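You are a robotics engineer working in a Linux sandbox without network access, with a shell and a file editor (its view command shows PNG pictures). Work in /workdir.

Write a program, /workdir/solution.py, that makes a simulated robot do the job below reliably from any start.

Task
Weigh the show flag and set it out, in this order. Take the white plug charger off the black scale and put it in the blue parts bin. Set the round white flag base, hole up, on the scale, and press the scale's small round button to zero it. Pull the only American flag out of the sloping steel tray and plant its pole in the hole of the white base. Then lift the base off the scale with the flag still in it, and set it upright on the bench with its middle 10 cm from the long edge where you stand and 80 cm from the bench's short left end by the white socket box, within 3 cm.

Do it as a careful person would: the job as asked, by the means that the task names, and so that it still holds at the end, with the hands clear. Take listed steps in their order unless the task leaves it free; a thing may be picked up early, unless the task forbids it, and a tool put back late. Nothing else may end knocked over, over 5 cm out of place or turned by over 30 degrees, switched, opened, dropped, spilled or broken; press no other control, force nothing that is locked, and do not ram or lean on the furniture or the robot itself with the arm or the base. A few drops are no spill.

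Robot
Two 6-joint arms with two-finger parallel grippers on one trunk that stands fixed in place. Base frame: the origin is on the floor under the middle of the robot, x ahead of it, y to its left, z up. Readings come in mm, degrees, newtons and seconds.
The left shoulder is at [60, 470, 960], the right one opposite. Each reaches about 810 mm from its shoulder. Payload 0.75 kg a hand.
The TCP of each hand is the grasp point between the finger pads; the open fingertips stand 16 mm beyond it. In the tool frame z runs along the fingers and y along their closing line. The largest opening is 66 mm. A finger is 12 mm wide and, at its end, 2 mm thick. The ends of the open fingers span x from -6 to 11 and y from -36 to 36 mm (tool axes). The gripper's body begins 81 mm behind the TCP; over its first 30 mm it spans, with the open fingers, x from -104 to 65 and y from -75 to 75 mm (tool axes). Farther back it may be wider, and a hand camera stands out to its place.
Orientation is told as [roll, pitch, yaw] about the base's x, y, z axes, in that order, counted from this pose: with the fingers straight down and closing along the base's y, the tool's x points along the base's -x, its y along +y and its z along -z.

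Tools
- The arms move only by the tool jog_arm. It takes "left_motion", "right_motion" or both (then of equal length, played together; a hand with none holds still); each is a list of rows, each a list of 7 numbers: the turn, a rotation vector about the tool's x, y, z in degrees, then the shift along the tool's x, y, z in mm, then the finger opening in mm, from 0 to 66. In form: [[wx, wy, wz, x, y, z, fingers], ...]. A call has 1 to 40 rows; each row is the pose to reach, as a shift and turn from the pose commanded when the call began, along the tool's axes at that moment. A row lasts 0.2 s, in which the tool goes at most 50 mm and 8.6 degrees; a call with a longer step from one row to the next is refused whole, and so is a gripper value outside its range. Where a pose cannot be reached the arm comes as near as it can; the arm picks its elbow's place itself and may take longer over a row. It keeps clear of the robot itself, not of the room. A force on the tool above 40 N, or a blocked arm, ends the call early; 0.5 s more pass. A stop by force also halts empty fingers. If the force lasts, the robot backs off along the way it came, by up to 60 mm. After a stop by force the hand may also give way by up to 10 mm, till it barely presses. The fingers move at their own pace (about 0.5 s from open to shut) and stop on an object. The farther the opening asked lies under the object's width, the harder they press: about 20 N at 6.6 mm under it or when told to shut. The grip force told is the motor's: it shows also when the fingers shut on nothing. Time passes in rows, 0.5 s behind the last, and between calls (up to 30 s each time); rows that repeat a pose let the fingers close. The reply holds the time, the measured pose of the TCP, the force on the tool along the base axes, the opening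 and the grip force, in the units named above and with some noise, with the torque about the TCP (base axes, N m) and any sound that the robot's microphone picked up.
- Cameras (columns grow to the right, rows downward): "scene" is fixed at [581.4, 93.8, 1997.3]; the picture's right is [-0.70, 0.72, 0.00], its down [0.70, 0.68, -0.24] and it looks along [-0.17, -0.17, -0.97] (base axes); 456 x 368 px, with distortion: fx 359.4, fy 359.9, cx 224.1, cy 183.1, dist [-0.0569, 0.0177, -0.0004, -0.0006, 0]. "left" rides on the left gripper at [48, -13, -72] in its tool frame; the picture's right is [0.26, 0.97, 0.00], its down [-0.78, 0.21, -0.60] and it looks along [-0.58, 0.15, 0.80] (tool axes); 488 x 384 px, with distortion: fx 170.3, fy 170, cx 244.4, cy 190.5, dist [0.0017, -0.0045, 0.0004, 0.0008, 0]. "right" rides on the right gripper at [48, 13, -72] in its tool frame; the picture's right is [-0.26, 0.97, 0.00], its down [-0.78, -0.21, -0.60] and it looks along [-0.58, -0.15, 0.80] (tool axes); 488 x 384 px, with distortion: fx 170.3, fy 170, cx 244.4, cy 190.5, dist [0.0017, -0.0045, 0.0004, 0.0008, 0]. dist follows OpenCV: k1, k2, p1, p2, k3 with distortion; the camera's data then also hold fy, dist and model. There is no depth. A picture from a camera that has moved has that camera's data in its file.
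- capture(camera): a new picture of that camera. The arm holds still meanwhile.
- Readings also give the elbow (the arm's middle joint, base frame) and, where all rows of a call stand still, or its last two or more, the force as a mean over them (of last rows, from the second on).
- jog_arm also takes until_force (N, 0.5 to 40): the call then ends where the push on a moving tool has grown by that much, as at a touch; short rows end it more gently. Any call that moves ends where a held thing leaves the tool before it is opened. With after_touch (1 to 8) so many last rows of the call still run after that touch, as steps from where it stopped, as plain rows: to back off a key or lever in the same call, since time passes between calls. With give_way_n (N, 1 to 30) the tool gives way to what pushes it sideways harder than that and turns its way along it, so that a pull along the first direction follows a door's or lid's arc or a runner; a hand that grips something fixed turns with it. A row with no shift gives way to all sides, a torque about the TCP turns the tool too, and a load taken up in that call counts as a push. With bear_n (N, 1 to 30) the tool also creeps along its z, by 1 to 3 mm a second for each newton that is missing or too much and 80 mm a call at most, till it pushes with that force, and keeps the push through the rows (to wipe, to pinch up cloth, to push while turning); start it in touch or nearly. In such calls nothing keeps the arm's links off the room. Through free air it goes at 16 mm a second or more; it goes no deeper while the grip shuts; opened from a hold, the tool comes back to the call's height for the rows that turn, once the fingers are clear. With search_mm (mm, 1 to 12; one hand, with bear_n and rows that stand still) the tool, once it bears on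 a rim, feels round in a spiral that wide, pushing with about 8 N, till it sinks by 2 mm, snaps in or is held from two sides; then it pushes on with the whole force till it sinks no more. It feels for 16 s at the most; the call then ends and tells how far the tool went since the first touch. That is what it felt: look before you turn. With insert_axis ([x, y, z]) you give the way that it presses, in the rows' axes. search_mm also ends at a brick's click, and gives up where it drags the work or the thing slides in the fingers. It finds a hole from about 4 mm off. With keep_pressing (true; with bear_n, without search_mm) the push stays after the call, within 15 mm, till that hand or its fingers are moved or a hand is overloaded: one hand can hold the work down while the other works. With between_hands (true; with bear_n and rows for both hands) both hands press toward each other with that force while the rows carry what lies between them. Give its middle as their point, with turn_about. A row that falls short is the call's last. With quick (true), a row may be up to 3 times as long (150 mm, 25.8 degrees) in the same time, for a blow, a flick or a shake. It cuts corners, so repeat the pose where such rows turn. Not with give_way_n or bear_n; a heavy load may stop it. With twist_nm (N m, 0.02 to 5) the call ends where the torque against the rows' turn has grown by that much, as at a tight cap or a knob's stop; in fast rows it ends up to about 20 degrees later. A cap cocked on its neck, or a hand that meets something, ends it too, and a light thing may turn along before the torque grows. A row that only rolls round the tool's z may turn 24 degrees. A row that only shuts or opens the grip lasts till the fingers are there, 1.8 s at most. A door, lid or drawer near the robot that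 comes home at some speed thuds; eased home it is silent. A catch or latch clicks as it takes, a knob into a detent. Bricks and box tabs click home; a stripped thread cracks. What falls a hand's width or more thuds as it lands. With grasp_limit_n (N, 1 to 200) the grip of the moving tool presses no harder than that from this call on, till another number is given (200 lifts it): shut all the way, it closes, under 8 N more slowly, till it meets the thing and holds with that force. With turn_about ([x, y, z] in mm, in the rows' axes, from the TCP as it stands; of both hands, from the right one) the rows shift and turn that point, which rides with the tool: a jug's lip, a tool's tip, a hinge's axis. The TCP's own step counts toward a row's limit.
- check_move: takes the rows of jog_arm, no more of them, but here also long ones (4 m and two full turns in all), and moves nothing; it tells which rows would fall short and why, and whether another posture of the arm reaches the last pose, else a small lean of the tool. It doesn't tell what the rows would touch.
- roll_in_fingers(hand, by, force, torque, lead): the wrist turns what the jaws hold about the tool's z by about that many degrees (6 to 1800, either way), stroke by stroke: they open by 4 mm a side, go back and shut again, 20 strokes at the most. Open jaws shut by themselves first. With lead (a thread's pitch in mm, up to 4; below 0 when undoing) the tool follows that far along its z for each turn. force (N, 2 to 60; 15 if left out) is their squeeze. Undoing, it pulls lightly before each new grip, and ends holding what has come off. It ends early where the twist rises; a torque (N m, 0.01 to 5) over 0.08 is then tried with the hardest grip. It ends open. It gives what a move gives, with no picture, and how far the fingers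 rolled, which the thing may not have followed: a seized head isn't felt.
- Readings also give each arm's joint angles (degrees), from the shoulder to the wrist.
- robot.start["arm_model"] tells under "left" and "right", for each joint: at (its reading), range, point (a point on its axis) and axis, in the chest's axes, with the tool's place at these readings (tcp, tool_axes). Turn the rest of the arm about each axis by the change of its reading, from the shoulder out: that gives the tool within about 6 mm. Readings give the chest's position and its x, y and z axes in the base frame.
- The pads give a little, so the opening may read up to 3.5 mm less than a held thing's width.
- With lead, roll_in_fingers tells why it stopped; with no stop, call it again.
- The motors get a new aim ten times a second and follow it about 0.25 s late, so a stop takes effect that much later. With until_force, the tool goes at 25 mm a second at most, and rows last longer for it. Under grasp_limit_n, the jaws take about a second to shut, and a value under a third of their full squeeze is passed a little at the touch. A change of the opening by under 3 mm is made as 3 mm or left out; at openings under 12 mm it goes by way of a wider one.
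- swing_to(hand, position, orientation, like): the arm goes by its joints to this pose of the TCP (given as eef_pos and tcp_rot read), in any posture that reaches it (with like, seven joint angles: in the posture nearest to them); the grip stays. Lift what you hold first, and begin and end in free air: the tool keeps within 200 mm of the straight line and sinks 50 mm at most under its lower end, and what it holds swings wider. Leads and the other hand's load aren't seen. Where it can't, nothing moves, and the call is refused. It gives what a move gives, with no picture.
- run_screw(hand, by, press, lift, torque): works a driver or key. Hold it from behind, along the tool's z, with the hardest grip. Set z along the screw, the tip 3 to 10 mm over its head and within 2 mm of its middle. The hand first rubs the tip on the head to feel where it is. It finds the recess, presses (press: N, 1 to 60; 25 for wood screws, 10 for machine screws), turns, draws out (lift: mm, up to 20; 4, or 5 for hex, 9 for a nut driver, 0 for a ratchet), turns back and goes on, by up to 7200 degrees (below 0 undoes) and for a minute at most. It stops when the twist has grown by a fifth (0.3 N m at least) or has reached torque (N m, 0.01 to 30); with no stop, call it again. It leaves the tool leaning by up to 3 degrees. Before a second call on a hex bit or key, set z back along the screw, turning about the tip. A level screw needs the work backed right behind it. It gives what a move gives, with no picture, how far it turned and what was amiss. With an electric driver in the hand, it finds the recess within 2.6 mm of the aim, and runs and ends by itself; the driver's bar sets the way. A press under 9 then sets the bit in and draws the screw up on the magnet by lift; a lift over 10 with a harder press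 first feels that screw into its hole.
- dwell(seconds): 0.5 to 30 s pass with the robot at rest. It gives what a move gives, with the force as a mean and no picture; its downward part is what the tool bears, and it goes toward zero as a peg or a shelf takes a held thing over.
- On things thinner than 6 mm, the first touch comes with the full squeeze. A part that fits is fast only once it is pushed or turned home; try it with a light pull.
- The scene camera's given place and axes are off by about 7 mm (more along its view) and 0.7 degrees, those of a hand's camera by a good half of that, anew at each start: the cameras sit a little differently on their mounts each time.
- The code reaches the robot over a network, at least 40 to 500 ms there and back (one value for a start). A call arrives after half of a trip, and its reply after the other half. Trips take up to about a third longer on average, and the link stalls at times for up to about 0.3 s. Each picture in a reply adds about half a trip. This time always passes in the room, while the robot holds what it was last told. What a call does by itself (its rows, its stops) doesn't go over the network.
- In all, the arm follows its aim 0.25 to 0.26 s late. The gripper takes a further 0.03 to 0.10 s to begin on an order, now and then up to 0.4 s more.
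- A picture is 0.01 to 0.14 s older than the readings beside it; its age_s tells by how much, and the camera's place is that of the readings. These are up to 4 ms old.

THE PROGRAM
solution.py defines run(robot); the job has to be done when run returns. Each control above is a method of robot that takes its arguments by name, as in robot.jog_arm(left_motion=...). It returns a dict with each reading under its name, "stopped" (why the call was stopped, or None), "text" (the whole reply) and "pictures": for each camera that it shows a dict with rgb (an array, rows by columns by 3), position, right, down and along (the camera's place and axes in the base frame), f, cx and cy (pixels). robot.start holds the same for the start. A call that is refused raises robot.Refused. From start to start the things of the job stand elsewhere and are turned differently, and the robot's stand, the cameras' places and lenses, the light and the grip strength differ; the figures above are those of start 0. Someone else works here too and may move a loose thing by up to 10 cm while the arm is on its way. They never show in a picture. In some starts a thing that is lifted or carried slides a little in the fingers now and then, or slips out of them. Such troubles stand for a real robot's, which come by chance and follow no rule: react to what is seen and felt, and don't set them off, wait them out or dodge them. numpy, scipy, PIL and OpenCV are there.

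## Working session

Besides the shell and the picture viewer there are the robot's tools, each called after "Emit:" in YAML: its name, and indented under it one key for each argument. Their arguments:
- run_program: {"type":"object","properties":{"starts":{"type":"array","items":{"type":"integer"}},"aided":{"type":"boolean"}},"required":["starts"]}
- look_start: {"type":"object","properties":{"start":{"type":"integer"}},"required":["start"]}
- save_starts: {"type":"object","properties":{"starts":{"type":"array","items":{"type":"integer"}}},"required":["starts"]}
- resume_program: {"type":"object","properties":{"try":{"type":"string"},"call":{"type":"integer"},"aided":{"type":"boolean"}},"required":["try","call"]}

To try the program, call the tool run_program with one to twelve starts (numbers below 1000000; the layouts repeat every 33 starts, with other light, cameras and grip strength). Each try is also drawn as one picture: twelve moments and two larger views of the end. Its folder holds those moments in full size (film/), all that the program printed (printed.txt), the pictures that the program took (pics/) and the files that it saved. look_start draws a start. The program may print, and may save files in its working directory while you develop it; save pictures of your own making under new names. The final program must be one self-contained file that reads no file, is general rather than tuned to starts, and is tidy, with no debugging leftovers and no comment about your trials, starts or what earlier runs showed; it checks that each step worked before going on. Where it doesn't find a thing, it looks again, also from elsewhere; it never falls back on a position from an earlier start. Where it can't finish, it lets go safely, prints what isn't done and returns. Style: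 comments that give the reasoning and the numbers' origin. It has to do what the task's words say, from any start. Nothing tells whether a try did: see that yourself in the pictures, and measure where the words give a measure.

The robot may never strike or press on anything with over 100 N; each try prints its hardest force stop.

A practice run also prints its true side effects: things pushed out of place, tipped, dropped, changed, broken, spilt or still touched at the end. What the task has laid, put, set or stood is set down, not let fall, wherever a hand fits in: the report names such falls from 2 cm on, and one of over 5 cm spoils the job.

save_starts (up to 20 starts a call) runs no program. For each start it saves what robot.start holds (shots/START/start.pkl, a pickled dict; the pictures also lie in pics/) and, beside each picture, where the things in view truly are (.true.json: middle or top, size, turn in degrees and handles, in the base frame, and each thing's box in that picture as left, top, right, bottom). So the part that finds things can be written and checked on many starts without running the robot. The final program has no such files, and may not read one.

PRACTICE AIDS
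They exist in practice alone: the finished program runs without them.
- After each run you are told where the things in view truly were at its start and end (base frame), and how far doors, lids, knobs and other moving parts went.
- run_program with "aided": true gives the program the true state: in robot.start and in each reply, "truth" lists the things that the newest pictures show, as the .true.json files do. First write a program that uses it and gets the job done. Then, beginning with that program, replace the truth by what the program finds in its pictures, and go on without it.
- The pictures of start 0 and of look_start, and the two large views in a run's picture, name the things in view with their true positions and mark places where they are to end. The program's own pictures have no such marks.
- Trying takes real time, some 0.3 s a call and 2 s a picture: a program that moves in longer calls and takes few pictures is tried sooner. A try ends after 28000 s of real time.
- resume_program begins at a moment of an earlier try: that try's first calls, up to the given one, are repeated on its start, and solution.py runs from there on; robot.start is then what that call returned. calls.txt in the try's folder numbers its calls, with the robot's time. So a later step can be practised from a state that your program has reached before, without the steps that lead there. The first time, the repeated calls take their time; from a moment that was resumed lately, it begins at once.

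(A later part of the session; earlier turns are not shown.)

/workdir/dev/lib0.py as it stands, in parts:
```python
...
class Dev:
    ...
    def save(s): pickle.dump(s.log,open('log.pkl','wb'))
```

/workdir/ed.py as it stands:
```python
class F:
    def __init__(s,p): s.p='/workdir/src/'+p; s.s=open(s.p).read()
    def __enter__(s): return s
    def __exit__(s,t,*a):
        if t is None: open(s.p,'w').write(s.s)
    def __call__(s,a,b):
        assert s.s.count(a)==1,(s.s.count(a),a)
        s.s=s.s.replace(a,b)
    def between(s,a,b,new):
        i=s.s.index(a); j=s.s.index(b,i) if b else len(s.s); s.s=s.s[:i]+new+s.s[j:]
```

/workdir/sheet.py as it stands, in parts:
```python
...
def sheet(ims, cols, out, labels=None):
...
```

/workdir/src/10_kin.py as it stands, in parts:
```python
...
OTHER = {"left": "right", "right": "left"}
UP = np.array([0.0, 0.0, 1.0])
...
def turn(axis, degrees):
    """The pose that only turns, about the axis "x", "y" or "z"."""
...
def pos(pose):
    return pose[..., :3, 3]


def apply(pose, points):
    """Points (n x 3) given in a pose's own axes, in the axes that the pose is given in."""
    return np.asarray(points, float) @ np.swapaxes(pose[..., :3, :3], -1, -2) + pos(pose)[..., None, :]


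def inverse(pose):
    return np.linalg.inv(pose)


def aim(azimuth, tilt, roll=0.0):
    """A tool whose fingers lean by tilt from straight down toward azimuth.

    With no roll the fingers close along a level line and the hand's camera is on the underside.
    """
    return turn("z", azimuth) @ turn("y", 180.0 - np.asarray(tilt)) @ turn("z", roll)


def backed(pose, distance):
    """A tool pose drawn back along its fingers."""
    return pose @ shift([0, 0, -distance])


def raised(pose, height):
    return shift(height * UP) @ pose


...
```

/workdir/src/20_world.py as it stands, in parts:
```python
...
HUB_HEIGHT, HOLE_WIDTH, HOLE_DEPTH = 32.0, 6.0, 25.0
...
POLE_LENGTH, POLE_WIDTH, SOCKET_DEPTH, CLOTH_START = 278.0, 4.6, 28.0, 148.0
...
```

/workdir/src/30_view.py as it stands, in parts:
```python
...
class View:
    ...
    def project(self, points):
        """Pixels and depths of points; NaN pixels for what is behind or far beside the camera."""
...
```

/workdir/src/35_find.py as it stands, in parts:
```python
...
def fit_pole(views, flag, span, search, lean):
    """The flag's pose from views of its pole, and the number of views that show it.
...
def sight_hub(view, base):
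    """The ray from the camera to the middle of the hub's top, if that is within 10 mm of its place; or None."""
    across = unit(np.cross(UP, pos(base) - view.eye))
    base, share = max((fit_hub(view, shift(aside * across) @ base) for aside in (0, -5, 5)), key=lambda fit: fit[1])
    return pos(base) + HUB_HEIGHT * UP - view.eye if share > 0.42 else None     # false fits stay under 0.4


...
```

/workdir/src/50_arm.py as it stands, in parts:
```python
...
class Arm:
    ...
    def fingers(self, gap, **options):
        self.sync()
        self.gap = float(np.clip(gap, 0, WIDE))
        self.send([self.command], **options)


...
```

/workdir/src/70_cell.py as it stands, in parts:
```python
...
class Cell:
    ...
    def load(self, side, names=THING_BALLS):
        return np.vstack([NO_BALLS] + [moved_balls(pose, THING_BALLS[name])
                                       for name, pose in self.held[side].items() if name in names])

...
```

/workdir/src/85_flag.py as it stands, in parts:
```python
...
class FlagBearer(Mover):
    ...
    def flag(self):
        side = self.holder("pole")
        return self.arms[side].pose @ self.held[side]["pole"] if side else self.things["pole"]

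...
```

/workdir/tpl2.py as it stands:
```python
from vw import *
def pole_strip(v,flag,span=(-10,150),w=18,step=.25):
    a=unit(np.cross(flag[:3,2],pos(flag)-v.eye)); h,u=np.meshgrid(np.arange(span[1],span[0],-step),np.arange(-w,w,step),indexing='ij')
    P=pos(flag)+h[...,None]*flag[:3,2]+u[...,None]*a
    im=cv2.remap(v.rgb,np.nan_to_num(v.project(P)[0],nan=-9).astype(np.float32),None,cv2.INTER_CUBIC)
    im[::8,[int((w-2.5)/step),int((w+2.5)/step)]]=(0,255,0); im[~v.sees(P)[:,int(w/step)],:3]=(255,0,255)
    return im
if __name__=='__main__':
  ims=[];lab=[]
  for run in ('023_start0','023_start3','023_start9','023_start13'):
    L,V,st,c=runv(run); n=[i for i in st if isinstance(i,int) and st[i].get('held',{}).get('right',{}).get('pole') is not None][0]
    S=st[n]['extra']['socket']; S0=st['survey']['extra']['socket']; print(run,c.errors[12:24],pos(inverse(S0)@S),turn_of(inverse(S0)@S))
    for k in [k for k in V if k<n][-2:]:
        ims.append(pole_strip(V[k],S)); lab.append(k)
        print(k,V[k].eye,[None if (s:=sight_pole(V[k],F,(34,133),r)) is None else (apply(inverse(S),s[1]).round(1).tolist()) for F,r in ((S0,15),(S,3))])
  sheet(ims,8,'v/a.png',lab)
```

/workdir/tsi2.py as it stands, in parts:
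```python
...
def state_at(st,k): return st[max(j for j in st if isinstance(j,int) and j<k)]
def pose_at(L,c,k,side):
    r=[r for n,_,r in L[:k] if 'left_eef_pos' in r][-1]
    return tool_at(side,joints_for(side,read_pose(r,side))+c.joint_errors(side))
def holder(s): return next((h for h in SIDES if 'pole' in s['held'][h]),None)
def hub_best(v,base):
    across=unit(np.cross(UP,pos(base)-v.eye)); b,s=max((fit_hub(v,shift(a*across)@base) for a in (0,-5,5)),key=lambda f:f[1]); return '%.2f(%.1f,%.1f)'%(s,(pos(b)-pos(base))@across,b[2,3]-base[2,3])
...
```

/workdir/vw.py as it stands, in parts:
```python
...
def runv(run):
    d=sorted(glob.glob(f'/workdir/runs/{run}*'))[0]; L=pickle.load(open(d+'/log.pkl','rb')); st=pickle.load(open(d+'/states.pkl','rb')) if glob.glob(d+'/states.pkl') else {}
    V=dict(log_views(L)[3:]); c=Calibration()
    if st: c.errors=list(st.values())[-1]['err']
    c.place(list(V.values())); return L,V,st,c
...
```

Emit:
run_program:
  starts: [2011,2003]
  aided: true

```text
start 2011: the program ran to its end; ended at 477 s after 205 calls; force stops 0; side effects: none; picture: runs/058_start2011/film.png
truly, at the start (base frame, mm): plug charger middle [480.0, 85.0, 820.0], turned 90.0 degrees; parts bin middle [420.0, 223.0, 822.0], turned 94.0 degrees; flag desk stand middle [440.0, -210.0, 806.0], turned 26.0 degrees; kitchen scale pan top [508.0, 65.0, 808.0], turned -90.0 degrees; kitchen scale tare button middle [404.0, 10.0, 809.0], slid to -0.0 (shut 0.0, open 2.0); small american flag middle [539.0, -480.0, 1082.0], turned -57.0 degrees; white stand's hole top [440.0, -210.0, 797.0], turned 26.0 degrees; demo bench top [710.0, -40.0, 790.0], turned 90.0 degrees; degreaser spray trigger middle [397.0, 584.0, 1015.0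], turned to -0.0 degrees (shut 0.0, open 20.0); flag cloth middle [500.0, -528.0, 1110.0], its own corners [[541.0, -486.0, 1093.0], [463.0, -561.0, 1035.0], [428.0, -497.0, 1094.0], [540.0, -510.0, 1191.0]], 41% lying open; degreaser spray middle [410.0, 550.0, 925.0], turned -70.0 degrees; sponge bowl middle [410.0, 375.0, 815.0], turned 90.0 degrees
truly, at the end (base frame, mm): plug charger middle [419.0, 234.0, 814.0], turned 93.0 degrees; parts bin middle [421.0, 222.0, 822.0], turned 94.0 degrees; flag desk stand middle [444.0, -151.0, 806.0], turned 65.0 degrees; kitchen scale pan top [508.0, 65.0, 808.0], turned -90.0 degrees; kitchen scale tare button middle [404.0, 10.0, 809.0], slid to -0.0 (shut 0.0, open 2.0); small american flag middle [446.0, -157.0, 937.0], turned 8.0 degrees; white stand's hole top [444.0, -151.0, 797.0], turned 65.0 degrees; demo bench top [710.0, -40.0, 790.0], turned 90.0 degrees; degreaser spray middle [410.0, 550.0, 925.0], turned -70.0 degrees; flag cloth middle [453.0, -205.0, 970.0], its own corners [[451.0, -157.0, 949.0], [465.0, -255.0, 896.0], [386.0, -234.0, 941.0], [452.0, -163.0, 1050.0]], 47% lying open
truly, parts that move: kitchen scale tare button slides from 0 (shut) to 2 (open) mm: -0 at the start, -0 to 1.3 on the way, -0 at the end; degreaser spray trigger turns from 0 (shut) to 20 (open) degrees: -0 at the start, -0 to -0 on the way, -0 at the end; turntable plate turns from 0 (shut) to 360 (open) degrees: 0.3 at the start, 0.3 to 0.3 on the way, 0.3 at the end
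rough [306.74 634.47] [330.41 636.68] [332.41 641.68]
== [70] survey
   grip charger 35.0 askew 0
white 1885
== [90] charger_to_bin
   grip base 18.3 askew -75
   look_for base
== [116] base_to_scale
   [125] heard: click
zero 0.9112261
== [130] zero_scale
 pull 0 pull 6 pull 12 pull 18 pull 23 pull 30   foot 1 -1.0   foot 1 -0.5
   sight base [0.52 0.18] foot [-2.05 -1.02] rise -0.0 hi 1.0 dist 178 cross 80  -0.0 0.5/-3.4>-6.4  0.2 0.7/-20.9>-21.4  1.0 0.9/-21.4>-23.7
   deep 2 [array([ 0.95,  0.27, 24.56]), array([ 1.82,  0.25, 23.87])]
== [182] plant_flag
   grip base 18.6 askew 20
goal miss [6.31 5.2  0.  ]
== [203] set_out
The job is done.
calls 205 pics 59 cpu 15

start 2003: the program ran to its end; ended at 735 s after 353 calls; force stops 3, the hardest at 40 N; side effects: none; picture: runs/058_start2003/film.png
truly, at the start (base frame, mm): plug charger middle [525.0, -80.0, 820.0], turned 90.0 degrees; parts bin middle [499.0, 96.0, 822.0], turned 11.0 degrees; flag desk stand middle [633.0, -308.0, 806.0], turned -5.0 degrees; kitchen scale pan top [553.0, -100.0, 808.0], turned -90.0 degrees; small american flag middle [539.0, -580.0, 1082.0], turned -57.0 degrees; white stand's hole top [633.0, -308.0, 797.0], turned -5.0 degrees; demo bench top [710.0, -140.0, 790.0], turned 90.0 degrees; degreaser spray trigger middle [397.0, 484.0, 1015.0], turned to -0.0 degrees (shut 0.0, open 20.0); degreaser spray middle [410.0, 450.0, 925.0], turned -70.0 degrees; flag cloth middle [500.0, -628.0, 1110.0], its own corners [[541.0, -586.0, 1093.0], [463.0, -661.0, 1035.0], [428.0, -597.0, 1094.0], [540.0, -610.0, 1191.0]], 41% lying open; display turntable plug middle [605.0, 479.0, 880.0], turned 0.0 degrees; sponge bowl middle [410.0, 275.0, 815.0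], turned 90.0 degrees
truly, at the end (base frame, mm): plug charger middle [508.0, 102.0, 811.0], turned 16.0 degrees; parts bin middle [499.0, 96.0, 822.0], turned 11.0 degrees; flag desk stand middle [432.0, -253.0, 806.0], turned -26.0 degrees; kitchen scale pan top [553.0, -100.0, 808.0], turned -90.0 degrees; kitchen scale tare button middle [449.0, -155.0, 809.0], slid to -0.0 (shut 0.0, open 2.0); small american flag middle [434.0, -259.0, 937.0], turned 7.0 degrees; white stand's hole top [432.0, -253.0, 797.0], turned -26.0 degrees; demo bench top [710.0, -140.0, 790.0], turned 90.0 degrees; flag cloth middle [444.0, -306.0, 969.0], its own corners [[439.0, -259.0, 949.0], [458.0, -355.0, 895.0], [377.0, -336.0, 939.0], [440.0, -265.0, 1050.0]], 47% lying open; degreaser spray middle [410.0, 450.0, 925.0], turned -70.0 degrees
truly, parts that move: degreaser spray trigger turns from 0 (shut) to 20 (open) degrees: -0 at the start, -0 to -0 on the way, -0 at the end; kitchen scale tare button slides from 0 (shut) to 2 (open) mm: -0 at the start, -0 to 0.9 on the way, -0 at the end; turntable plate turns from 0 (shut) to 360 (open) degrees: 0.3 at the start, 0.3 to 0.3 on the way, 0.3 at the end
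rough [322.79 532.21] [333.55 539.87] [332.55 544.87]
Setback: the bin is not to be seen.
rough [333.56 539.89] [332.29 542.06] [332.29 545.06]
== [124] survey
   grip charger 35.0 askew 0
   grip charger 35.0 askew 0
white 1814
== [160] charger_to_bin
   look_for base
Setback: the base has been moved.
   grip base 18.3 askew 30
   [186] STOP stopped in row 5 (right hand): the force on the tool passed its limit at 40 N (the readings are from after the
   [188] STOP stopped in row 6 (right hand): the force on the tool passed its limit at 40 N (the readings are from after the
   [190] STOP stopped in row 6 (right hand): the force on the tool passed its limit at 40 N (the readings are from after the
== [201] base_to_scale
   [208] heard: click
zero -0.0028645145
zero 0.91034573
== [215] zero_scale
 pull 0 pull 6 pull 13 pull 19 pull 26   foot 1 -0.5   foot 1 -2.0
   sight base [-0.06 -1.01] foot [1.89 0.22] rise -1.5 hi -0.0 dist 208 cross 84  -0.0 0.6/-0.7>-0.7
   sight base [0.44 0.39] foot [-0.06 -0.44] rise -0.1 hi 0.1 dist 208 cross 85  -0.0 -0.8/0.0>-0.7
   sight base [0.3  0.32] foot [-0.21  0.02] rise 1.0 hi -0.4 dist 208 cross 85  -0.1 -0.3/0.3>0.0
   sight base [1.41 0.49] foot [0.33 0.38] rise -0.2 hi -0.3 dist 208 cross 84  0.4 -0.3/0.2>0.1
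   sight base [-0.11 -0.08] foot [ 0.47 -0.03] rise -0.9 hi -0.1 dist 208 cross 83  1.9 0.7/-3.1>-6.7  1.2 -0.2/-20.4>-24.5
   deep 2 [array([ 3.08, -4.62, 25.19]), array([ 3.66, -5.7 , 25.85])]

   sight base [-2.24 -0.07] foot [-0.98 -0.21] rise 0.6 hi -0.1 dist 208 cross 83  -1.4 -0.4/-4.0>-6.8  -0.3 -0.4/-20.2>-24.2
   deep 2 [array([ 3.92, -4.27, 23.85]), array([ 3.2 , -5.7 , 25.67])]

   sight base [-1.75 -0.69] foot [-0.04 -0.05] rise -0.7 hi 0.2 dist 208 cross 83  -0.3 1.1/-0.9>-1.1
   sight base [ 1.61 -0.78] foot [-0.2  -0.07] rise 1.7 hi -0.7 dist 209 cross 82  0.7 -1.2/-4.5>-7.8  1.2 -1.0/-18.9>-23.3
   deep 1 [array([-1.34, -1.71, 23.61]), array([-1.62, -1.59, 24.82])]
== [332] plant_flag
   grip base 18.3 askew -10
goal miss [-2.96  4.41  0.  ]
== [350] set_out
The job is done.
calls 353 pics 109 cpu 31
```

```bash
cd /workdir && ls runs/057_start2011/pics | grep png | sed -n 38,58p | tr '\n' ' '; python - <<'E'
from PIL import Image
import glob,os
d='runs/057_start2011/pics/'
fs=sorted(os.path.basename(f) for f in glob.glob(d+'*.png'))
print(len(fs))
pick=['203_right','204_left','223_right','224_left','258_right','259_left']
W=Image.new('RGB',(488*3,384*2))
for i,p in enumerate(pick): W.paste(Image.open(d+p+'.png').convert('RGB'),((i//2)*488,(i%2)*384))
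W.save('v/a.png')
E
```

```text
123_scene.png 129_right.png 133_right.png 134_scene.png 142_right.png 144_right.png 145_scene.png 149_left.png 150_scene.png 160_left.png 161_scene.png 165_right.png 170_right.png 187_right.png 191_right.png 197_right.png 198_left.png 200_left.png 203_right.png 204_left.png 206_left.png 93
```

View /workdir/v/a.png

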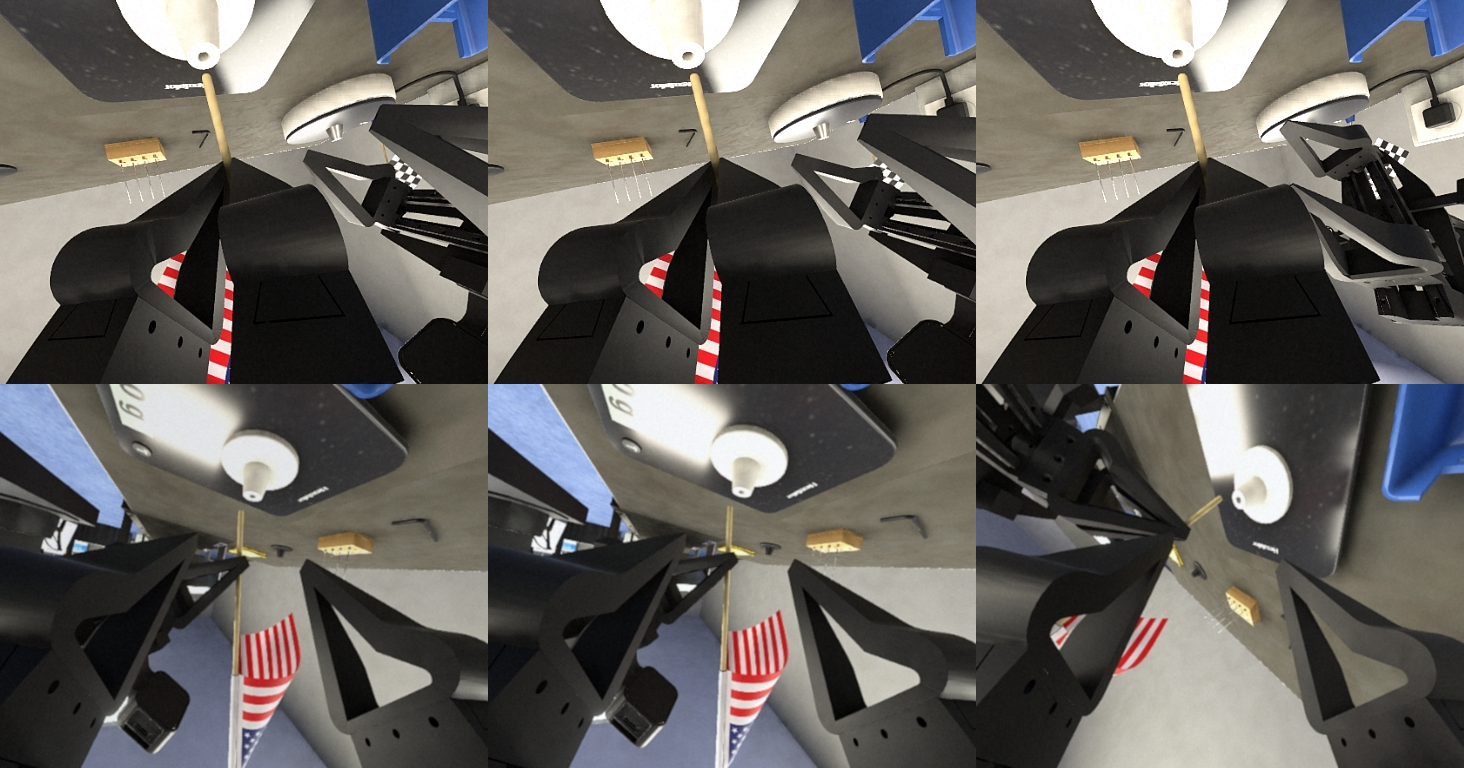

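```bash
cd /workdir && export OMP_NUM_THREADS=1 && cat vw.py | head -30; cat tsi2.py | head -30; grep -n "def best_line" -A14 src/*.py; grep -n "def pole_and_sides" -A8 src/*.py; python - <<'E'
import pickle
L=pickle.load(open('runs/058_start2003/log.pkl','rb'))
print([ (k,a['camera'][0]) for k,(n,a,r) in enumerate(L) if n=='capture' and 270<k<332])
E
```

```text
from S import *
import sys,glob
def runv(run):
    d=sorted(glob.glob(f'/workdir/runs/{run}*'))[0]; L=pickle.load(open(d+'/log.pkl','rb')); st=pickle.load(open(d+'/states.pkl','rb')) if glob.glob(d+'/states.pkl') else {}
    V=dict(log_views(L)[3:]); c=Calibration()
    if st: c.errors=list(st.values())[-1]['err']
    c.place(list(V.values())); return L,V,st,c
if __name__=='__main__':
    L,V,st,c=runv(sys.argv[1]); a,b=int(sys.argv[2]),int(sys.argv[3]); ks=[k for k in V if a<=k<=b]
    sheet([V[k].rgb for k in ks],4,'v/a.png',['%d %s'%(k,V[k].camera) for k in ks])
from tpl2 import *
def state_at(st,k): return st[max(j for j in st if isinstance(j,int) and j<k)]
def pose_at(L,c,k,side):
    r=[r for n,_,r in L[:k] if 'left_eef_pos' in r][-1]
    return tool_at(side,joints_for(side,read_pose(r,side))+c.joint_errors(side))
def holder(s): return next((h for h in SIDES if 'pole' in s['held'][h]),None)
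def hub_best(v,base):
    across=unit(np.cross(UP,pos(base)-v.eye)); b,s=max((fit_hub(v,shift(a*across)@base) for a in (0,-5,5)),key=lambda f:f[1]); return '%.2f(%.1f,%.1f)'%(s,(pos(b)-pos(base))@across,b[2,3]-base[2,3])
if __name__=='__main__':
  for run in sys.argv[1:]:
    L,V,st,c=runv(run); n=0; ims=[];lab=[]
    for k in V:
        s=state_at(st,k); side=holder(s)
        if not side or V[k].camera!=side or k+1 not in V: continue
        flag=pose_at(L,c,k,side)@s['held'][side]['pole']; base=s['things']['base']; h=flag[2,3]-base[2,3]-32
        n+=1
        if n>14: break
        print(run,k,'foot %.0f'%h,[hub_best(V[j],base) for j in (k,k+1)],[sight_pole(V[j],flag,(max(-h,0)+5,133),8) is not None for j in (k,k+1)],'%.0f'%np.linalg.norm(V[k+1].eye-pos(base)))
src/35_find.py:202:def best_line(scores, shares, slant):
src/35_find.py-203-    """The straight line down an image that gathers the highest score, and that score.
src/35_find.py-204-
src/35_find.py-205-    shares tells how far down each row lies, from 0 to 1. The line is given as each row's column,
src/35_find.py-206-    counted from the middle; from end to end it crosses slant columns at most.
src/35_find.py-207-    """
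src/35_find.py-208-    limit = scores.shape[1] // 2
src/35_find.py-209-    ends = np.array([pair for pair in itertools.product(range(-limit, limit + 1), repeat=2)
src/35_find.py-210-                     if abs(pair[0] - pair[1]) <= slant])
src/35_find.py-211-    columns = ends[:, :1] * (1 - shares) + ends[:, 1:] * shares
src/35_find.py-212-    totals = np.nan_to_num(scores)[np.arange(len(scores)), np.round(columns).astype(int) + limit].mean(1)
src/35_find.py-213-    return columns[totals >= totals.max() - 0.02 * np.ptp(totals)].mean(0), totals.max()
src/35_find.py-214-
src/35_find.py-215-
src/35_find.py-216-def pole_and_sides(view, points, across):
src/35_find.py:216:def pole_and_sides(view, points, across):
src/35_find.py-217-    """The colours at a two-dimensional array of points, and just beside a pole there on either side."""
src/35_find.py-218-    beside = POLE_WIDTH / 2 + 2 * np.linalg.norm(points - view.eye, axis=-1, keepdims=True) / view.focal[0]
src/35_find.py-219-    return [view.look_up(points + k * beside * across) for k in (0, -1, 1)]
src/35_find.py-220-
src/35_find.py-221-
src/35_find.py-222-def sight_pole(view, flag, span, search):
src/35_find.py-223-    """Where a view shows the bare pole between two heights, within search mm of its expected place.
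src/35_find.py-224-
[(276, 'r'), (277, 'l'), (287, 'r'), (288, 'l'), (291, 'r'), (292, 'l'), (304, 'r'), (305, 'l'), (308, 'r'), (309, 'l'), (316, 'r'), (317, 'l'), (327, 'r'), (328, 'l')]
```

```bash
cd /workdir && export OMP_NUM_THREADS=1 && cat > tdeep3.py <<'E'
from tsi2 import *
L,V,st,c=runv('058_start2003'); ims=[]
for k in (287,304,327):
    s=state_at(st,k); side=holder(s); flag0=pose_at(L,c,k,side)@s['held'][side]['pole']; base=s['things']['base']
    views=[V[k],V[k+1]]; flag,n=fit_pole(views,flag0,(HOLE_DEPTH+5,CLOTH_START-15),8,3)
    print(k,'prior foot',pos(flag0)-pos(base),'fit foot',pos(flag)-pos(base),'axis',flag[:3,2],n,[hub_best(v,base) for v in views])
    for v in views:
        im=cv2.resize(v.rgb,None,fx=3,fy=3,interpolation=cv2.INTER_CUBIC)
        for P,col in ((flag0,(0,255,0)),(flag,(255,0,255))):
            for h in range(30,134,8):
                px=v.project(apply(P,[[0,0,h]])[0])[0]; cv2.circle(im,tuple(int(a) for a in px*3+1),1,col,-1)
        px=(v.project(pos(base)+45*UP)[0]*3).astype(int); y=np.clip(px[1]-200,0,im.shape[0]-400); x=np.clip(px[0]-200,0,im.shape[1]-400)
        ims.append(np.ascontiguousarray(im[y:y+400,x:x+400]))
sheet(ims[0::2]+ims[1::2],3,'v/a.png')
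E
python tdeep3.py
```

```text
287 prior foot [1.1  0.1  7.14] fit foot [2.8  7.61 7.19] axis [-0.02 -0.06  1.  ] 2 ['0.67(0.9,-0.1)', '0.61(-0.5,0.5)']
304 prior foot [-0.6  -0.58  7.99] fit foot [2.06 6.63 7.98] axis [-0.03 -0.04  1.  ] 2 ['0.65(0.1,-0.5)', '0.65(-1.6,1.3)']
327 prior foot [ 0.52 -0.83  8.71] fit foot [ 2.75 -0.73  8.72] axis [-0.03  0.01  1.  ] 1 ['0.68(-0.3,0.3)', '0.63(-0.1,1.5)']
```

View /workdir/v/a.png

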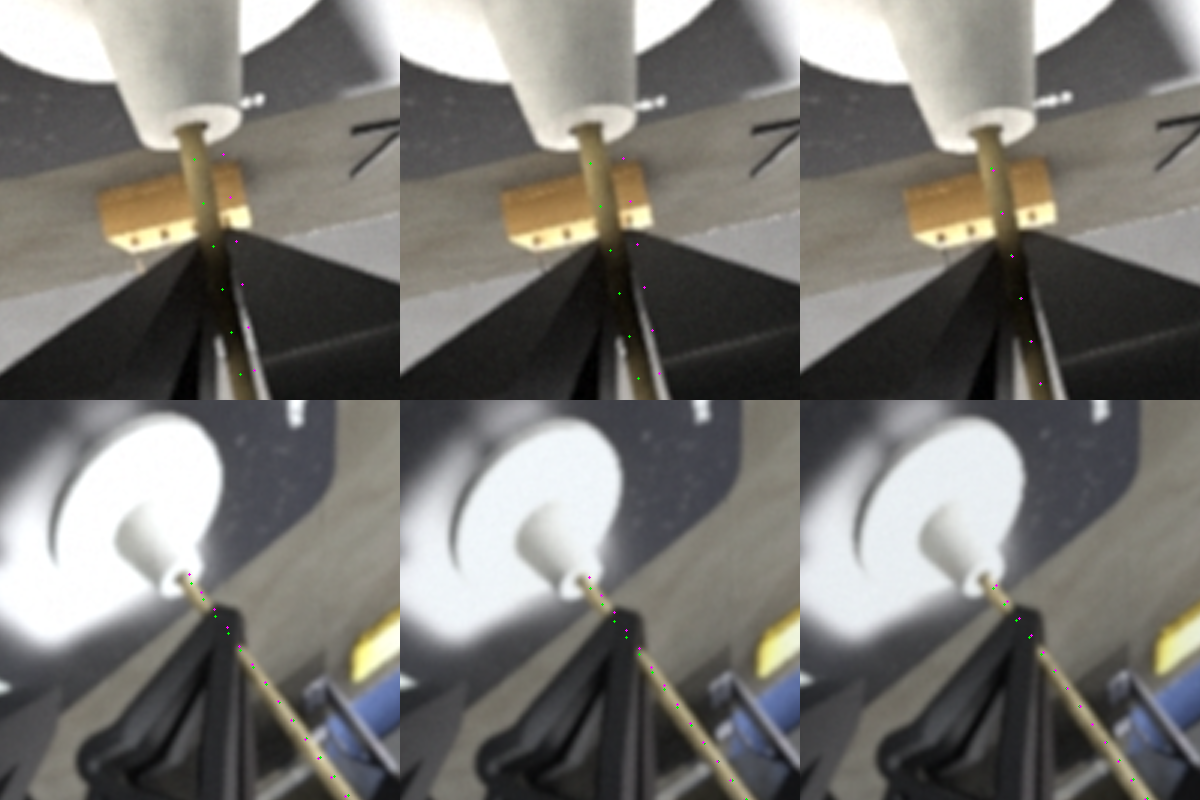

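```bash
cd /workdir && export OMP_NUM_THREADS=1 && grep -n "# DEV" src/85_flag.py | cut -c1-220 && python - <<'E'
from ed import F
with F('85_flag.py') as r:
    r('''    def sight_in(self, side):
''','''    def fit_held_pole(self, side, views, lowest):
        """The held flag's pose if all these views show its pole, or None. It may have swung round in the fingers."""
        pivot = backed(self.arms[side].pose, -PINCH)
        for swing in (0, -8, 8, -16, 16, -24, 24):
            guess = pivot @ turn("y", swing) @ inverse(pivot) @ self.flag
            flag, count = fit_pole(views, guess, (lowest, CLOTH_START - 15), 8, 3)
            if count == len(views):
                return flag
        return None

    def sight_in(self, side):
''')
    r('''        flag, count = fit_pole(views, self.flag, (5, CLOTH_START - 15), 8, 3)
''','''        flag = self.fit_held_pole(side, views, 5)
''')
    r('''        if count < 2:
            return False
''','''        if flag is None:
            return False
''')
    r('''POISE = 13.0 ''','''PINCH = 5.0         # how far beyond the TCP the pole crosses the fingers
POISE = 13.0 ''')
    r('backed(raised(aim(0, 55), height), 5)','backed(raised(aim(0, 55), height), PINCH)')
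    r('[2] - 5 * np.cos(np.radians(55))','[2] - PINCH * np.cos(np.radians(55))')
E
cat > tswing.py <<'E'
from tsi2 import *
import glob,os
def fh(tool,views,flag0,lowest):
    pivot=backed(tool,-5)
    for sw in (0,-8,8,-16,16,-24,24):
        f,n=fit_pole(views,pivot@turn('y',sw)@inverse(pivot)@flag0,(lowest,133),8,3)
        if n==len(views): return f,sw
    return None,None
errs={p:[] for p in (-20,-14,-10,-6,6,10,14,20)}; deep=[]; base_sw=[]
for d in sorted(sum((glob.glob('runs/'+p) for p in sys.argv[1:]),[])):
    if not os.path.exists(d+'/states.pkl'): continue
    run=os.path.basename(d); L,V,st,c=runv(run); first=True
    for k in V:
        try: s=state_at(st,k)
        except ValueError: continue
        side=holder(s)
        if not side or V[k].camera!=side or k+1 not in V or V[k+1].camera!=OTHER[side] or 'base' not in s['things']: continue
        tool=pose_at(L,c,k,side); flag=tool@s['held'][side]['pole']; base=s['things']['base']; h=flag[2,3]-base[2,3]-32
        views=[V[k],V[k+1]]
        if h>3:
            f0,sw=fh(tool,views,flag,5); base_sw.append(sw)
            if first and f0 is not None:
                first=False; pv=backed(tool,-5)
                for p in errs:
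                    f,sw=fh(tool,views,pv@turn('y',p)@inverse(pv)@flag,5)
                    errs[p].append(np.nan if f is None else np.linalg.norm(pos(inverse(f0)@f)[:2]))
        elif h<-12:
            hubs=[v.eye+r for v in views if (r:=sight_hub(v,base)) is not None]
            fb,n=fit_pole(views,flag,(30,133),8,3); fo,sw=fh(tool,views[1:],flag,30)
            dist=lambda f: np.linalg.norm(apply(inverse(f),hubs)[:,:2],axis=1).max() if hubs else np.nan
            deep.append((dist(fb),np.nan if fo is None else dist(fo),dist(flag),99 if sw is None else sw))
import collections
print('unperturbed swings',collections.Counter(base_sw))
for p,e in errs.items(): e=np.array(e); print(p,len(e),'missed',np.isnan(e).sum(),'median %.2f'%np.nanmedian(e),'top',np.sort(e[np.isfinite(e)])[-4:].round(1))
deep=np.array(deep); print(len(deep),'deep: both / observer only / prior, top'); 
for j in range(3): print(np.sort(deep[np.isfinite(deep[:,j]),j])[-6:].round(1),'nan',np.isnan(deep[:,j]).sum())
print(collections.Counter(deep[:,3]))
E
(python tswing.py '056*' '058*' '055*' '053*' '052*' > /tmp/a.txt 2>&1 & python tswing.py '049*' '048*' '047*' '046*' > /tmp/b.txt 2>&1; wait; cat /tmp/a.txt /tmp/b.txt)
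```

```text
117:            print(' pull %.0f' % risen + '!' * stalls, end='')  # DEV
132:        print('   foot %d %.1f' % (count, height), end='')  # DEV
193:        print('\n   sight base', (pos(base) - pos(self.things["base"]))[:2], 'foot', (pos(flag) - pos(self.flag))[:2], 'rise %.1f hi %.1f' % (rise, too_high), 'dist %.0f' % np.linalg.norm(rays[1]), 'cross %.0f' % wra
211:        print('  %.1f %.1f/%.1f>%.1f' % (*track[-min(len(track), 2)], track[-1][2]), end='')  # DEV
224:        print('\n   deep', _, [apply(inverse(flag), [hub])[0] for hub in hubs])  # DEV
unperturbed swings Counter({0: 68})
-20 29 missed 0 median 0.07 top [ 1.6  2.3  6.8 34.5]
-14 29 missed 0 median 0.08 top [0.6 1.1 1.6 2.3]
-10 29 missed 0 median 0.09 top [0.8 0.9 1.3 2.5]
-6 29 missed 0 median 0.08 top [0.2 0.2 0.5 0.6]
6 29 missed 0 median 0.07 top [0.1 0.2 0.3 0.3]
10 29 missed 0 median 0.13 top [1.6 2.5 2.8 6.8]
14 29 missed 0 median 0.09 top [2.7 3.1 3.5 5.2]
20 29 missed 0 median 0.09 top [ 2.6  2.7  2.9 16. ]
31 deep: both / observer only / prior, top
[2.6 2.8 2.8 3.5 6.5 6.8] nan 0
[2.6 2.8 2.8 3.2 3.5 3.5] nan 1
[1.6 1.6 1.7 1.7 1.9 2.5] nan 0
Counter({np.float64(0.0): 28, np.float64(8.0): 1, np.float64(99.0): 1, np.float64(-8.0): 1})
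unperturbed swings Counter({0: 48})
-20 28 missed 0 median 0.08 top [1.1 1.2 2.1 2.7]
-14 28 missed 0 median 0.13 top [0.6 1.4 2.4 6.4]
-10 28 missed 0 median 0.11 top [0.5 0.7 1.3 6.2]
-6 28 missed 0 median 0.10 top [0.3 0.4 0.4 0.6]
6 28 missed 0 median 0.09 top [0.7 0.8 0.9 1.2]
10 28 missed 0 median 0.25 top [2.9 3.1 4.8 4.9]
14 28 missed 0 median 0.13 top [1.8 3.  3.3 6.1]
20 28 missed 0 median 0.30 top [ 4.8  5.3  7.5 23.6]
28 deep: both / observer only / prior, top
[1.7 1.9 2.3 2.3 2.5 2.8] nan 0
[1.9 2.3 2.3 2.5 2.6 3.8] nan 1
[1.6 1.8 1.9 2.3 2.5 2.7] nan 0
Counter({np.float64(0.0): 27, np.float64(99.0): 1})
```

```bash
cd /workdir && cat src/85_flag.py
```

```text
# ---------------------------------------------------------------------------------------------
# Handling the flag
# ---------------------------------------------------------------------------------------------

FLAG = ("pole", "cloth")
POLE_OPENING = 30.0
# Grips are measured from the pole's foot. The low one just clears the tray. Two hands need 38 mm
# between them, and the lower one 42 for the hub.
LOW_GRIP, HIGH_GRIP, GRIP_SPACING = 55.0, 80.0, 38.0
PINCH = 5.0         # how far beyond the TCP the pole crosses the fingers
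POISE = 13.0        # with the foot this high over the hub, the holder's camera has both in its picture


def pole_grips(height):
    """Tool poses all round a pole. At this lean the hand clears the pole above, and its camera sees the foot."""
    return HEADINGS @ backed(raised(aim(0, 55), height), PINCH)


def likeliest_hole(misses):
    """Where the hole most likely lies, from its seen place, once the foot has met the rim at some spots.

    Light from one side shifts the pole's image, so sightings are off by some 0.8 mm, each the same way.
    """
    spots = level_grid((-2, 2.1), (-2, 2.1), 0, 0.25).reshape(-1, 3)
    odds = np.exp(-(spots ** 2).sum(1) / (2 * 0.8 ** 2))
    for miss in misses:
        odds *= 1 - 0.5 * np.exp(-((spots - miss)[:, :2] ** 2).sum(1))
    return spots[np.argmax(odds)]


class FlagBearer(Mover):
    """Takes the flag by its bare pole, passes it from hand to hand and puts it into the base."""

    def __init__(self, robot):
        super().__init__(robot)
        self.socket = None      # the flag's pose in the tray, until it has been drawn out

    @property
    def flag(self):
        side = self.holder("pole")
        return self.arms[side].pose @ self.held[side]["pole"] if side else self.things["pole"]

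    def note_flag(self, flag, side=None):
        """Notes the flag's pose: in that hand, or else standing free."""
        self.held = {hand: {} if "pole" in held else held for hand, held in self.held.items()}
        self.things = {name: pose for name, pose in self.things.items() if name not in FLAG}
        self.things.update(dict.fromkeys(FLAG, flag))
        if side:
            self.attach(side, FLAG)

    def recover(self):
        """Before anything else a held pole is drawn out of the base; one that has slipped early is in its socket."""
        side = self.holder("pole")
        if side and self.socket is not None and self.arms[side].is_empty:
            self.note_flag(self.socket)
        elif side and "base" in self.things and np.linalg.norm(self.foot[:2]) < 15 and self.foot[2] < 5:
            self.arms[side].glide(raised(self.arms[side].pose, POISE - self.foot[2]))
        super().recover()

    def grip_height(self, side):
        return pos(inverse(self.held[side]["pole"]))[2] - PINCH * np.cos(np.radians(55))

    def planting_strain(self, side, tools):
        """The strain of planting and drawing back, for tool poses with the pole's foot at the base's underside."""
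        space = self.space(side, ("base", *FLAG), POLE_OPENING, True)
        tools = raised(tools, HUB_HEIGHT - HOLE_DEPTH)
        return np.maximum(space.line_strain(tools, 60 * UP), space.approach_strain(tools, HOVER))

    def grip_pole(self, side, tool, sideways, span, search):
        """Closes a hand on the pole, aiming by its own view and by one from the side."""
        arm, grip = self.arms[side], inverse(self.flag) @ tool
        arm.fingers(POLE_OPENING)
        self.travel(side, backed(tool, HOVER))
        flag, count = fit_pole([sideways, self.view(side)], self.flag, span, search, 2)
        if count < 2 or self.socket is not None and np.linalg.norm(turn_of(inverse(self.flag) @ flag)) > 3.5:
            raise Setback("the flag's pole is not to be seen")
        arm.settle(backed(flag @ grip, 25), 1.5)
        arm.settle(flag @ grip, 1.5)
        arm.fingers(0)
        if arm.is_empty or arm.width > 2 * POLE_WIDTH:
            raise Setback(f"the fingers shut to {arm.width:.0f} mm, not on the pole")
        return flag

    def grip_in_socket(self):
        """Only the right hand reaches the tray. It grips high if it will have to pass the flag on."""
        self.note_flag(self.socket)
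        direct = np.isfinite(self.planting_strain("right", self.things["base"] @ pole_grips(LOW_GRIP))).any()
        tools = self.flag @ pole_grips(LOW_GRIP if direct else HIGH_GRIP)
        costs = self.space("right", ("pole",), POLE_OPENING, True).approach_strain(tools, HOVER)
        tool, span = tools[np.argmin(self.varied(costs))], (SOCKET_DEPTH + 6, CLOTH_START - 25)
        self.park("left")
        eyes = [pos(backed(tool, 99))] * 2
        for _ in range(3):
            sideways = self.look_at(["right"], pos(self.flag @ shift(70 * UP)), 70, (52, 64, 76), 20, eyes)
            if sight_pole(sideways, self.flag, span, 12):
                break
            eyes.append(sideways.eye)
        self.note_flag(self.grip_pole("right", tool, sideways, span, 12), "right")
        self.socket = self.flag

    def draw_out(self):
        """Pulls the pole from its socket in short steps, and sways a little where it sticks.

        It sits loosely but jams under a side load; a long pull would then strip the fingers up the pole.
        """
        arm, axis = self.arms["right"], self.socket[:3, 2]
        start = self.socket @ inverse(self.held["right"]["pole"])
        arm.rest()
        stalls = 0
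        while (risen := (pos(arm.pose) - pos(start)) @ axis) < SOCKET_DEPTH + 3:
            if stalls > 5:
                arm.glide(start)
                self.detach("right")
                raise Setback("the flag sticks in its socket")
            sway = 1.5 * (-1) ** stalls * (stalls > 0)
            arm.glide(shift((risen + 8 + 3 * stalls) * axis) @ start @ shift([0, sway, 0]))
            stalls = stalls + 1 if (pos(arm.pose) - pos(start)) @ axis < risen + 3 else 0
            print(' pull %.0f' % risen + '!' * stalls, end='')  # DEV
        for height in (30, 45):
            arm.glide(shift((SOCKET_DEPTH + height) * axis) @ start)
            if self.sight_foot("right"):
                self.socket = None
                return
        arm.glide(start)
        self.detach("right")
        raise Setback("the flag has not come out of its socket")

    def sight_foot(self, side):
        """Tells whether a hand's camera shows the foot of the pole it holds, and notes any slip."""
        view = self.view(side)
        flag, count = fit_pole([view], self.flag, (6, CLOTH_START - 15), 4, 2)
        height = foot_height(view, flag)
        print('   foot %d %.1f' % (count, height), end='')  # DEV
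        if not (count and height > -22):
            return False
        self.note_flag(flag @ shift(height * UP), side)
        return True

    def hand_over(self, giver):
        """Passes the flag to the other hand, upright above the middle of the bench."""
        taker, height = OTHER[giver], self.grip_height(giver)
        grips = pole_grips(height - GRIP_SPACING if height > HIGH_GRIP - 8 else height + GRIP_SPACING)
        x, y = combos([420, 480, 540], [-100, 0, 100])
        flags = (shift(np.c_[x, y, 0 * x + BENCH_TOP + 100])[:, None] @ HEADINGS[::3]).reshape(-1, 4, 4)
        holds = flags @ inverse(self.held[giver]["pole"])
        giving = self.space(giver, (), POLE_OPENING, True).approach_strain(holds, HOVER)
        space, options = self.space(taker, (), POLE_OPENING, True), []
        for k in np.flatnonzero(giving < 1):
            space.balls = arm_balls(giver, joints_for(giver, holds[k]), POLE_WIDTH, self.load(giver, ("cloth",)))
            options.append((giving[k] + space.approach_strain(flags[k] @ grips[::2], HOVER).min(), k))
        cost, best = min(options, default=(np.inf, 0))
        if not np.isfinite(cost):
            raise Setback("the hands find no place to meet")
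        self.park(taker)
        self.carry(giver, holds[best])
        tools = self.flag @ grips
        tool = tools[np.argmin(self.space(taker, gap=POLE_OPENING).approach_strain(tools, HOVER))]
        self.arms[giver].rest()
        self.note_flag(self.grip_pole(taker, tool, self.view(giver), (4, height - 15), 8), taker)
        self.arms[giver].fingers(POLE_OPENING)
        self.arms[giver].glide(backed(self.arms[giver].pose, HOVER))
        self.park(giver)

    @property
    def mouth(self):
        return pos(self.things["base"]) + HUB_HEIGHT * UP

    @property
    def foot(self):
        """The place of the pole's foot, from the middle of the hole's mouth."""
        return pos(self.flag) - self.mouth

    def foot_at(self, side, place):
        """The tool pose that holds the pole upright with its foot at such a place."""
        upright = swivel(np.degrees(np.cross(self.flag[:3, 2], UP)))
        return shift(self.mouth + place) @ upright @ shift(-pos(self.flag)) @ self.arms[side].pose

    def fit_held_pole(self, side, views, lowest):
        """The held flag's pose if all these views show its pole, or None. It may have swung round in the fingers."""
        pivot = backed(self.arms[side].pose, -PINCH)
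        for swing in (0, -8, 8, -16, 16, -24, 24):
            guess = pivot @ turn("y", swing) @ inverse(pivot) @ self.flag
            flag, count = fit_pole(views, guess, (lowest, CLOTH_START - 15), 8, 3)
            if count == len(views):
                return flag
        return None

    def sight_in(self, side):
        """Refits the hub and the pole above it in the same two views, so that the cameras' errors cancel."""
        views, base = [self.view(side), self.view(OTHER[side])], self.things["base"]
        for _ in range(2):
            rays = [sight_hub(view, base) for view in views]
            if any(ray is None for ray in rays):
                return False
            # Each view tells only where the hub lies across its line of sight.
            across = np.cross(UP, rays)
            base = shift(np.linalg.solve([*across, UP], [*(across * [v.eye for v in views]).sum(1), base[2, 3]]))
        flag = self.fit_held_pole(side, views, 5)
        if flag is None:
            return False
        # The holder's view is the nearer one. It shows the foot as much too high as it shows the hub.
        too_high = (views[0].eye + rays[0] - self.mouth)[2]
        rise = np.nan_to_num(foot_height(views[0], flag) - too_high)
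        print('\n   sight base', (pos(base) - pos(self.things["base"]))[:2], 'foot', (pos(flag) - pos(self.flag))[:2], 'rise %.1f hi %.1f' % (rise, too_high), 'dist %.0f' % np.linalg.norm(rays[1]), 'cross %.0f' % wrap(bearing(rays[0]) - bearing(rays[1])), end='')  # DEV
        self.things["base"] = base
        self.note_flag(flag @ shift(rise * UP), side)
        return True

    def lower_foot(self, side, aside, depth, step):
        """Lowers the foot in steps, aiming anew at each, till it is that deep or stalls; tells the places passed.

        With short steps the soft arm bears lightly on the rim. Under a firm push, as for search_mm,
        the pole swings round in the fingers and shoves the base away.
        """
        track, stalls = [self.foot], 0
        # Above the rim, and at the first step, a stall is only the joints' friction.
        while track[-1][2] > -depth and stalls < (1 if len(track) > 2 and track[-1][2] < 3 else 3):
            height = track[-1][2] - step
            self.arms[side].glide(self.foot_at(side, aside + height * UP), learn=height > 1)
            track.append(self.foot)
            stalls = stalls + 1 if track[-2][2] - track[-1][2] < 1 else 0
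        print('  %.1f %.1f/%.1f>%.1f' % (*track[-min(len(track), 2)], track[-1][2]), end='')  # DEV
        return track

    def push_home(self, side, aside):
        """Lowers the pole to the hole's bottom, and sees that it stands in the hub and not beside it."""
        for step in (5, 5, 8, 12):
            if self.foot[2] > 3 - HOLE_DEPTH:
                self.lower_foot(side, aside, HOLE_DEPTH - 3, step)
                self.arms[side].rest()
        # The holder's own fingers now hide most of the pole from it, so each view counts for what it shows.
        views = [self.view(side), self.view(OTHER[side])]
        flag, _ = fit_pole(views, self.flag, (HOLE_DEPTH + 5, CLOTH_START - 15), 8, 3)
        hubs = [view.eye + ray for view in views if (ray := sight_hub(view, self.things["base"])) is not None]
        print('\n   deep', _, [apply(inverse(flag), [hub])[0] for hub in hubs])  # DEV
        return (self.foot[2] < -HOLE_DEPTH / 2 and len(hubs) > 0
                and np.linalg.norm(apply(inverse(flag), hubs)[:, :2], axis=1).max() < 6)    # beside it, 12

    def poise_pole(self, side):
        """Holds the foot over the hole, from a side that leaves the other hand a look across the holder's."""
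        arm, base = self.arms[side], self.things["base"]
        tools = base @ HEADINGS @ inverse(self.held[side]["pole"])
        alike = unit(tools[:, :2, 2]) @ unit((pos(base) - SHOULDER[OTHER[side]])[:2])
        costs = (self.planting_strain(side, tools) + alike ** 2
                 + np.linalg.norm(turn_of(inverse(arm.pose) @ tools), axis=1) / 300)
        self.park(OTHER[side])
        self.carry(side, raised(tools[np.argmin(self.varied(costs))], HUB_HEIGHT + 40))
        self.sight_foot(side)
        arm.settle(self.foot_at(side, POISE * UP), 2)
        arm.rest()

    def insert_pole(self, side):
        """Plants the held flag while the other hand watches from the side.

        The hole leaves about 1 mm of play and each move scatters by as much, so it takes a few tries.
        """
        arm = self.arms[side]
        self.poise_pole(side)
        seated = self.foot_at(side, -HOLE_DEPTH * UP)
        way = arm_balls(side, joints_for(side, np.array([seated, backed(seated, HOVER)])), POLE_OPENING)
        eyes = [self.eye(side)] * 3
        for _ in range(3):
            self.go_look([OTHER[side]], self.mouth + POISE * UP, 70, (52, 64, 76), 20, eyes, way.reshape(-1, 4))
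            self.arms[OTHER[side]].rest()
            misses = []
            while len(misses) < 9 and self.sight_in(side):
                aside = likeliest_hole(misses)
                track = self.lower_foot(side, aside, 5, 3.5)
                if self.foot[2] < -5 and self.push_home(side, aside):
                    return
                misses.append(np.mean(track[-3:][:2], 0))
                arm.glide(self.foot_at(side, POISE * UP))
                if self.foot[2] < POISE / 2:
                    arm.settle(self.foot_at(side, POISE * UP), 4)
                arm.rest()
            eyes.append(self.eye(OTHER[side]))
            self.look_for("base")
            if np.linalg.norm(self.foot[:2]) > 10:
                raise Setback("the base has been moved")
        raise Setback("the pole does not go into the hole")

    def confirm_flag(self, side):
        """Makes sure that the flag stands in the base, with more looks if the hand's own does not show it."""
        views = [self.view(side)]
        while True:
            if not self.refit("base", views):
                self.look_for("base")
            self.note_flag(raised(shift(pos(self.things["base"])), HUB_HEIGHT - HOLE_DEPTH)
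                           @ turn("z", bearing(self.flag[:3, 0])))
            if sight_pole(views[-1], self.flag, (HOLE_DEPTH + 4, 90), 7):
                return
            if len(views) == 4:
                raise Setback("the flag does not stand in the base")
            views.append(self.look_at(SIDES, pos(self.flag) + 45 * UP, 110, (45, 60), 40, [v.eye for v in views]))
```

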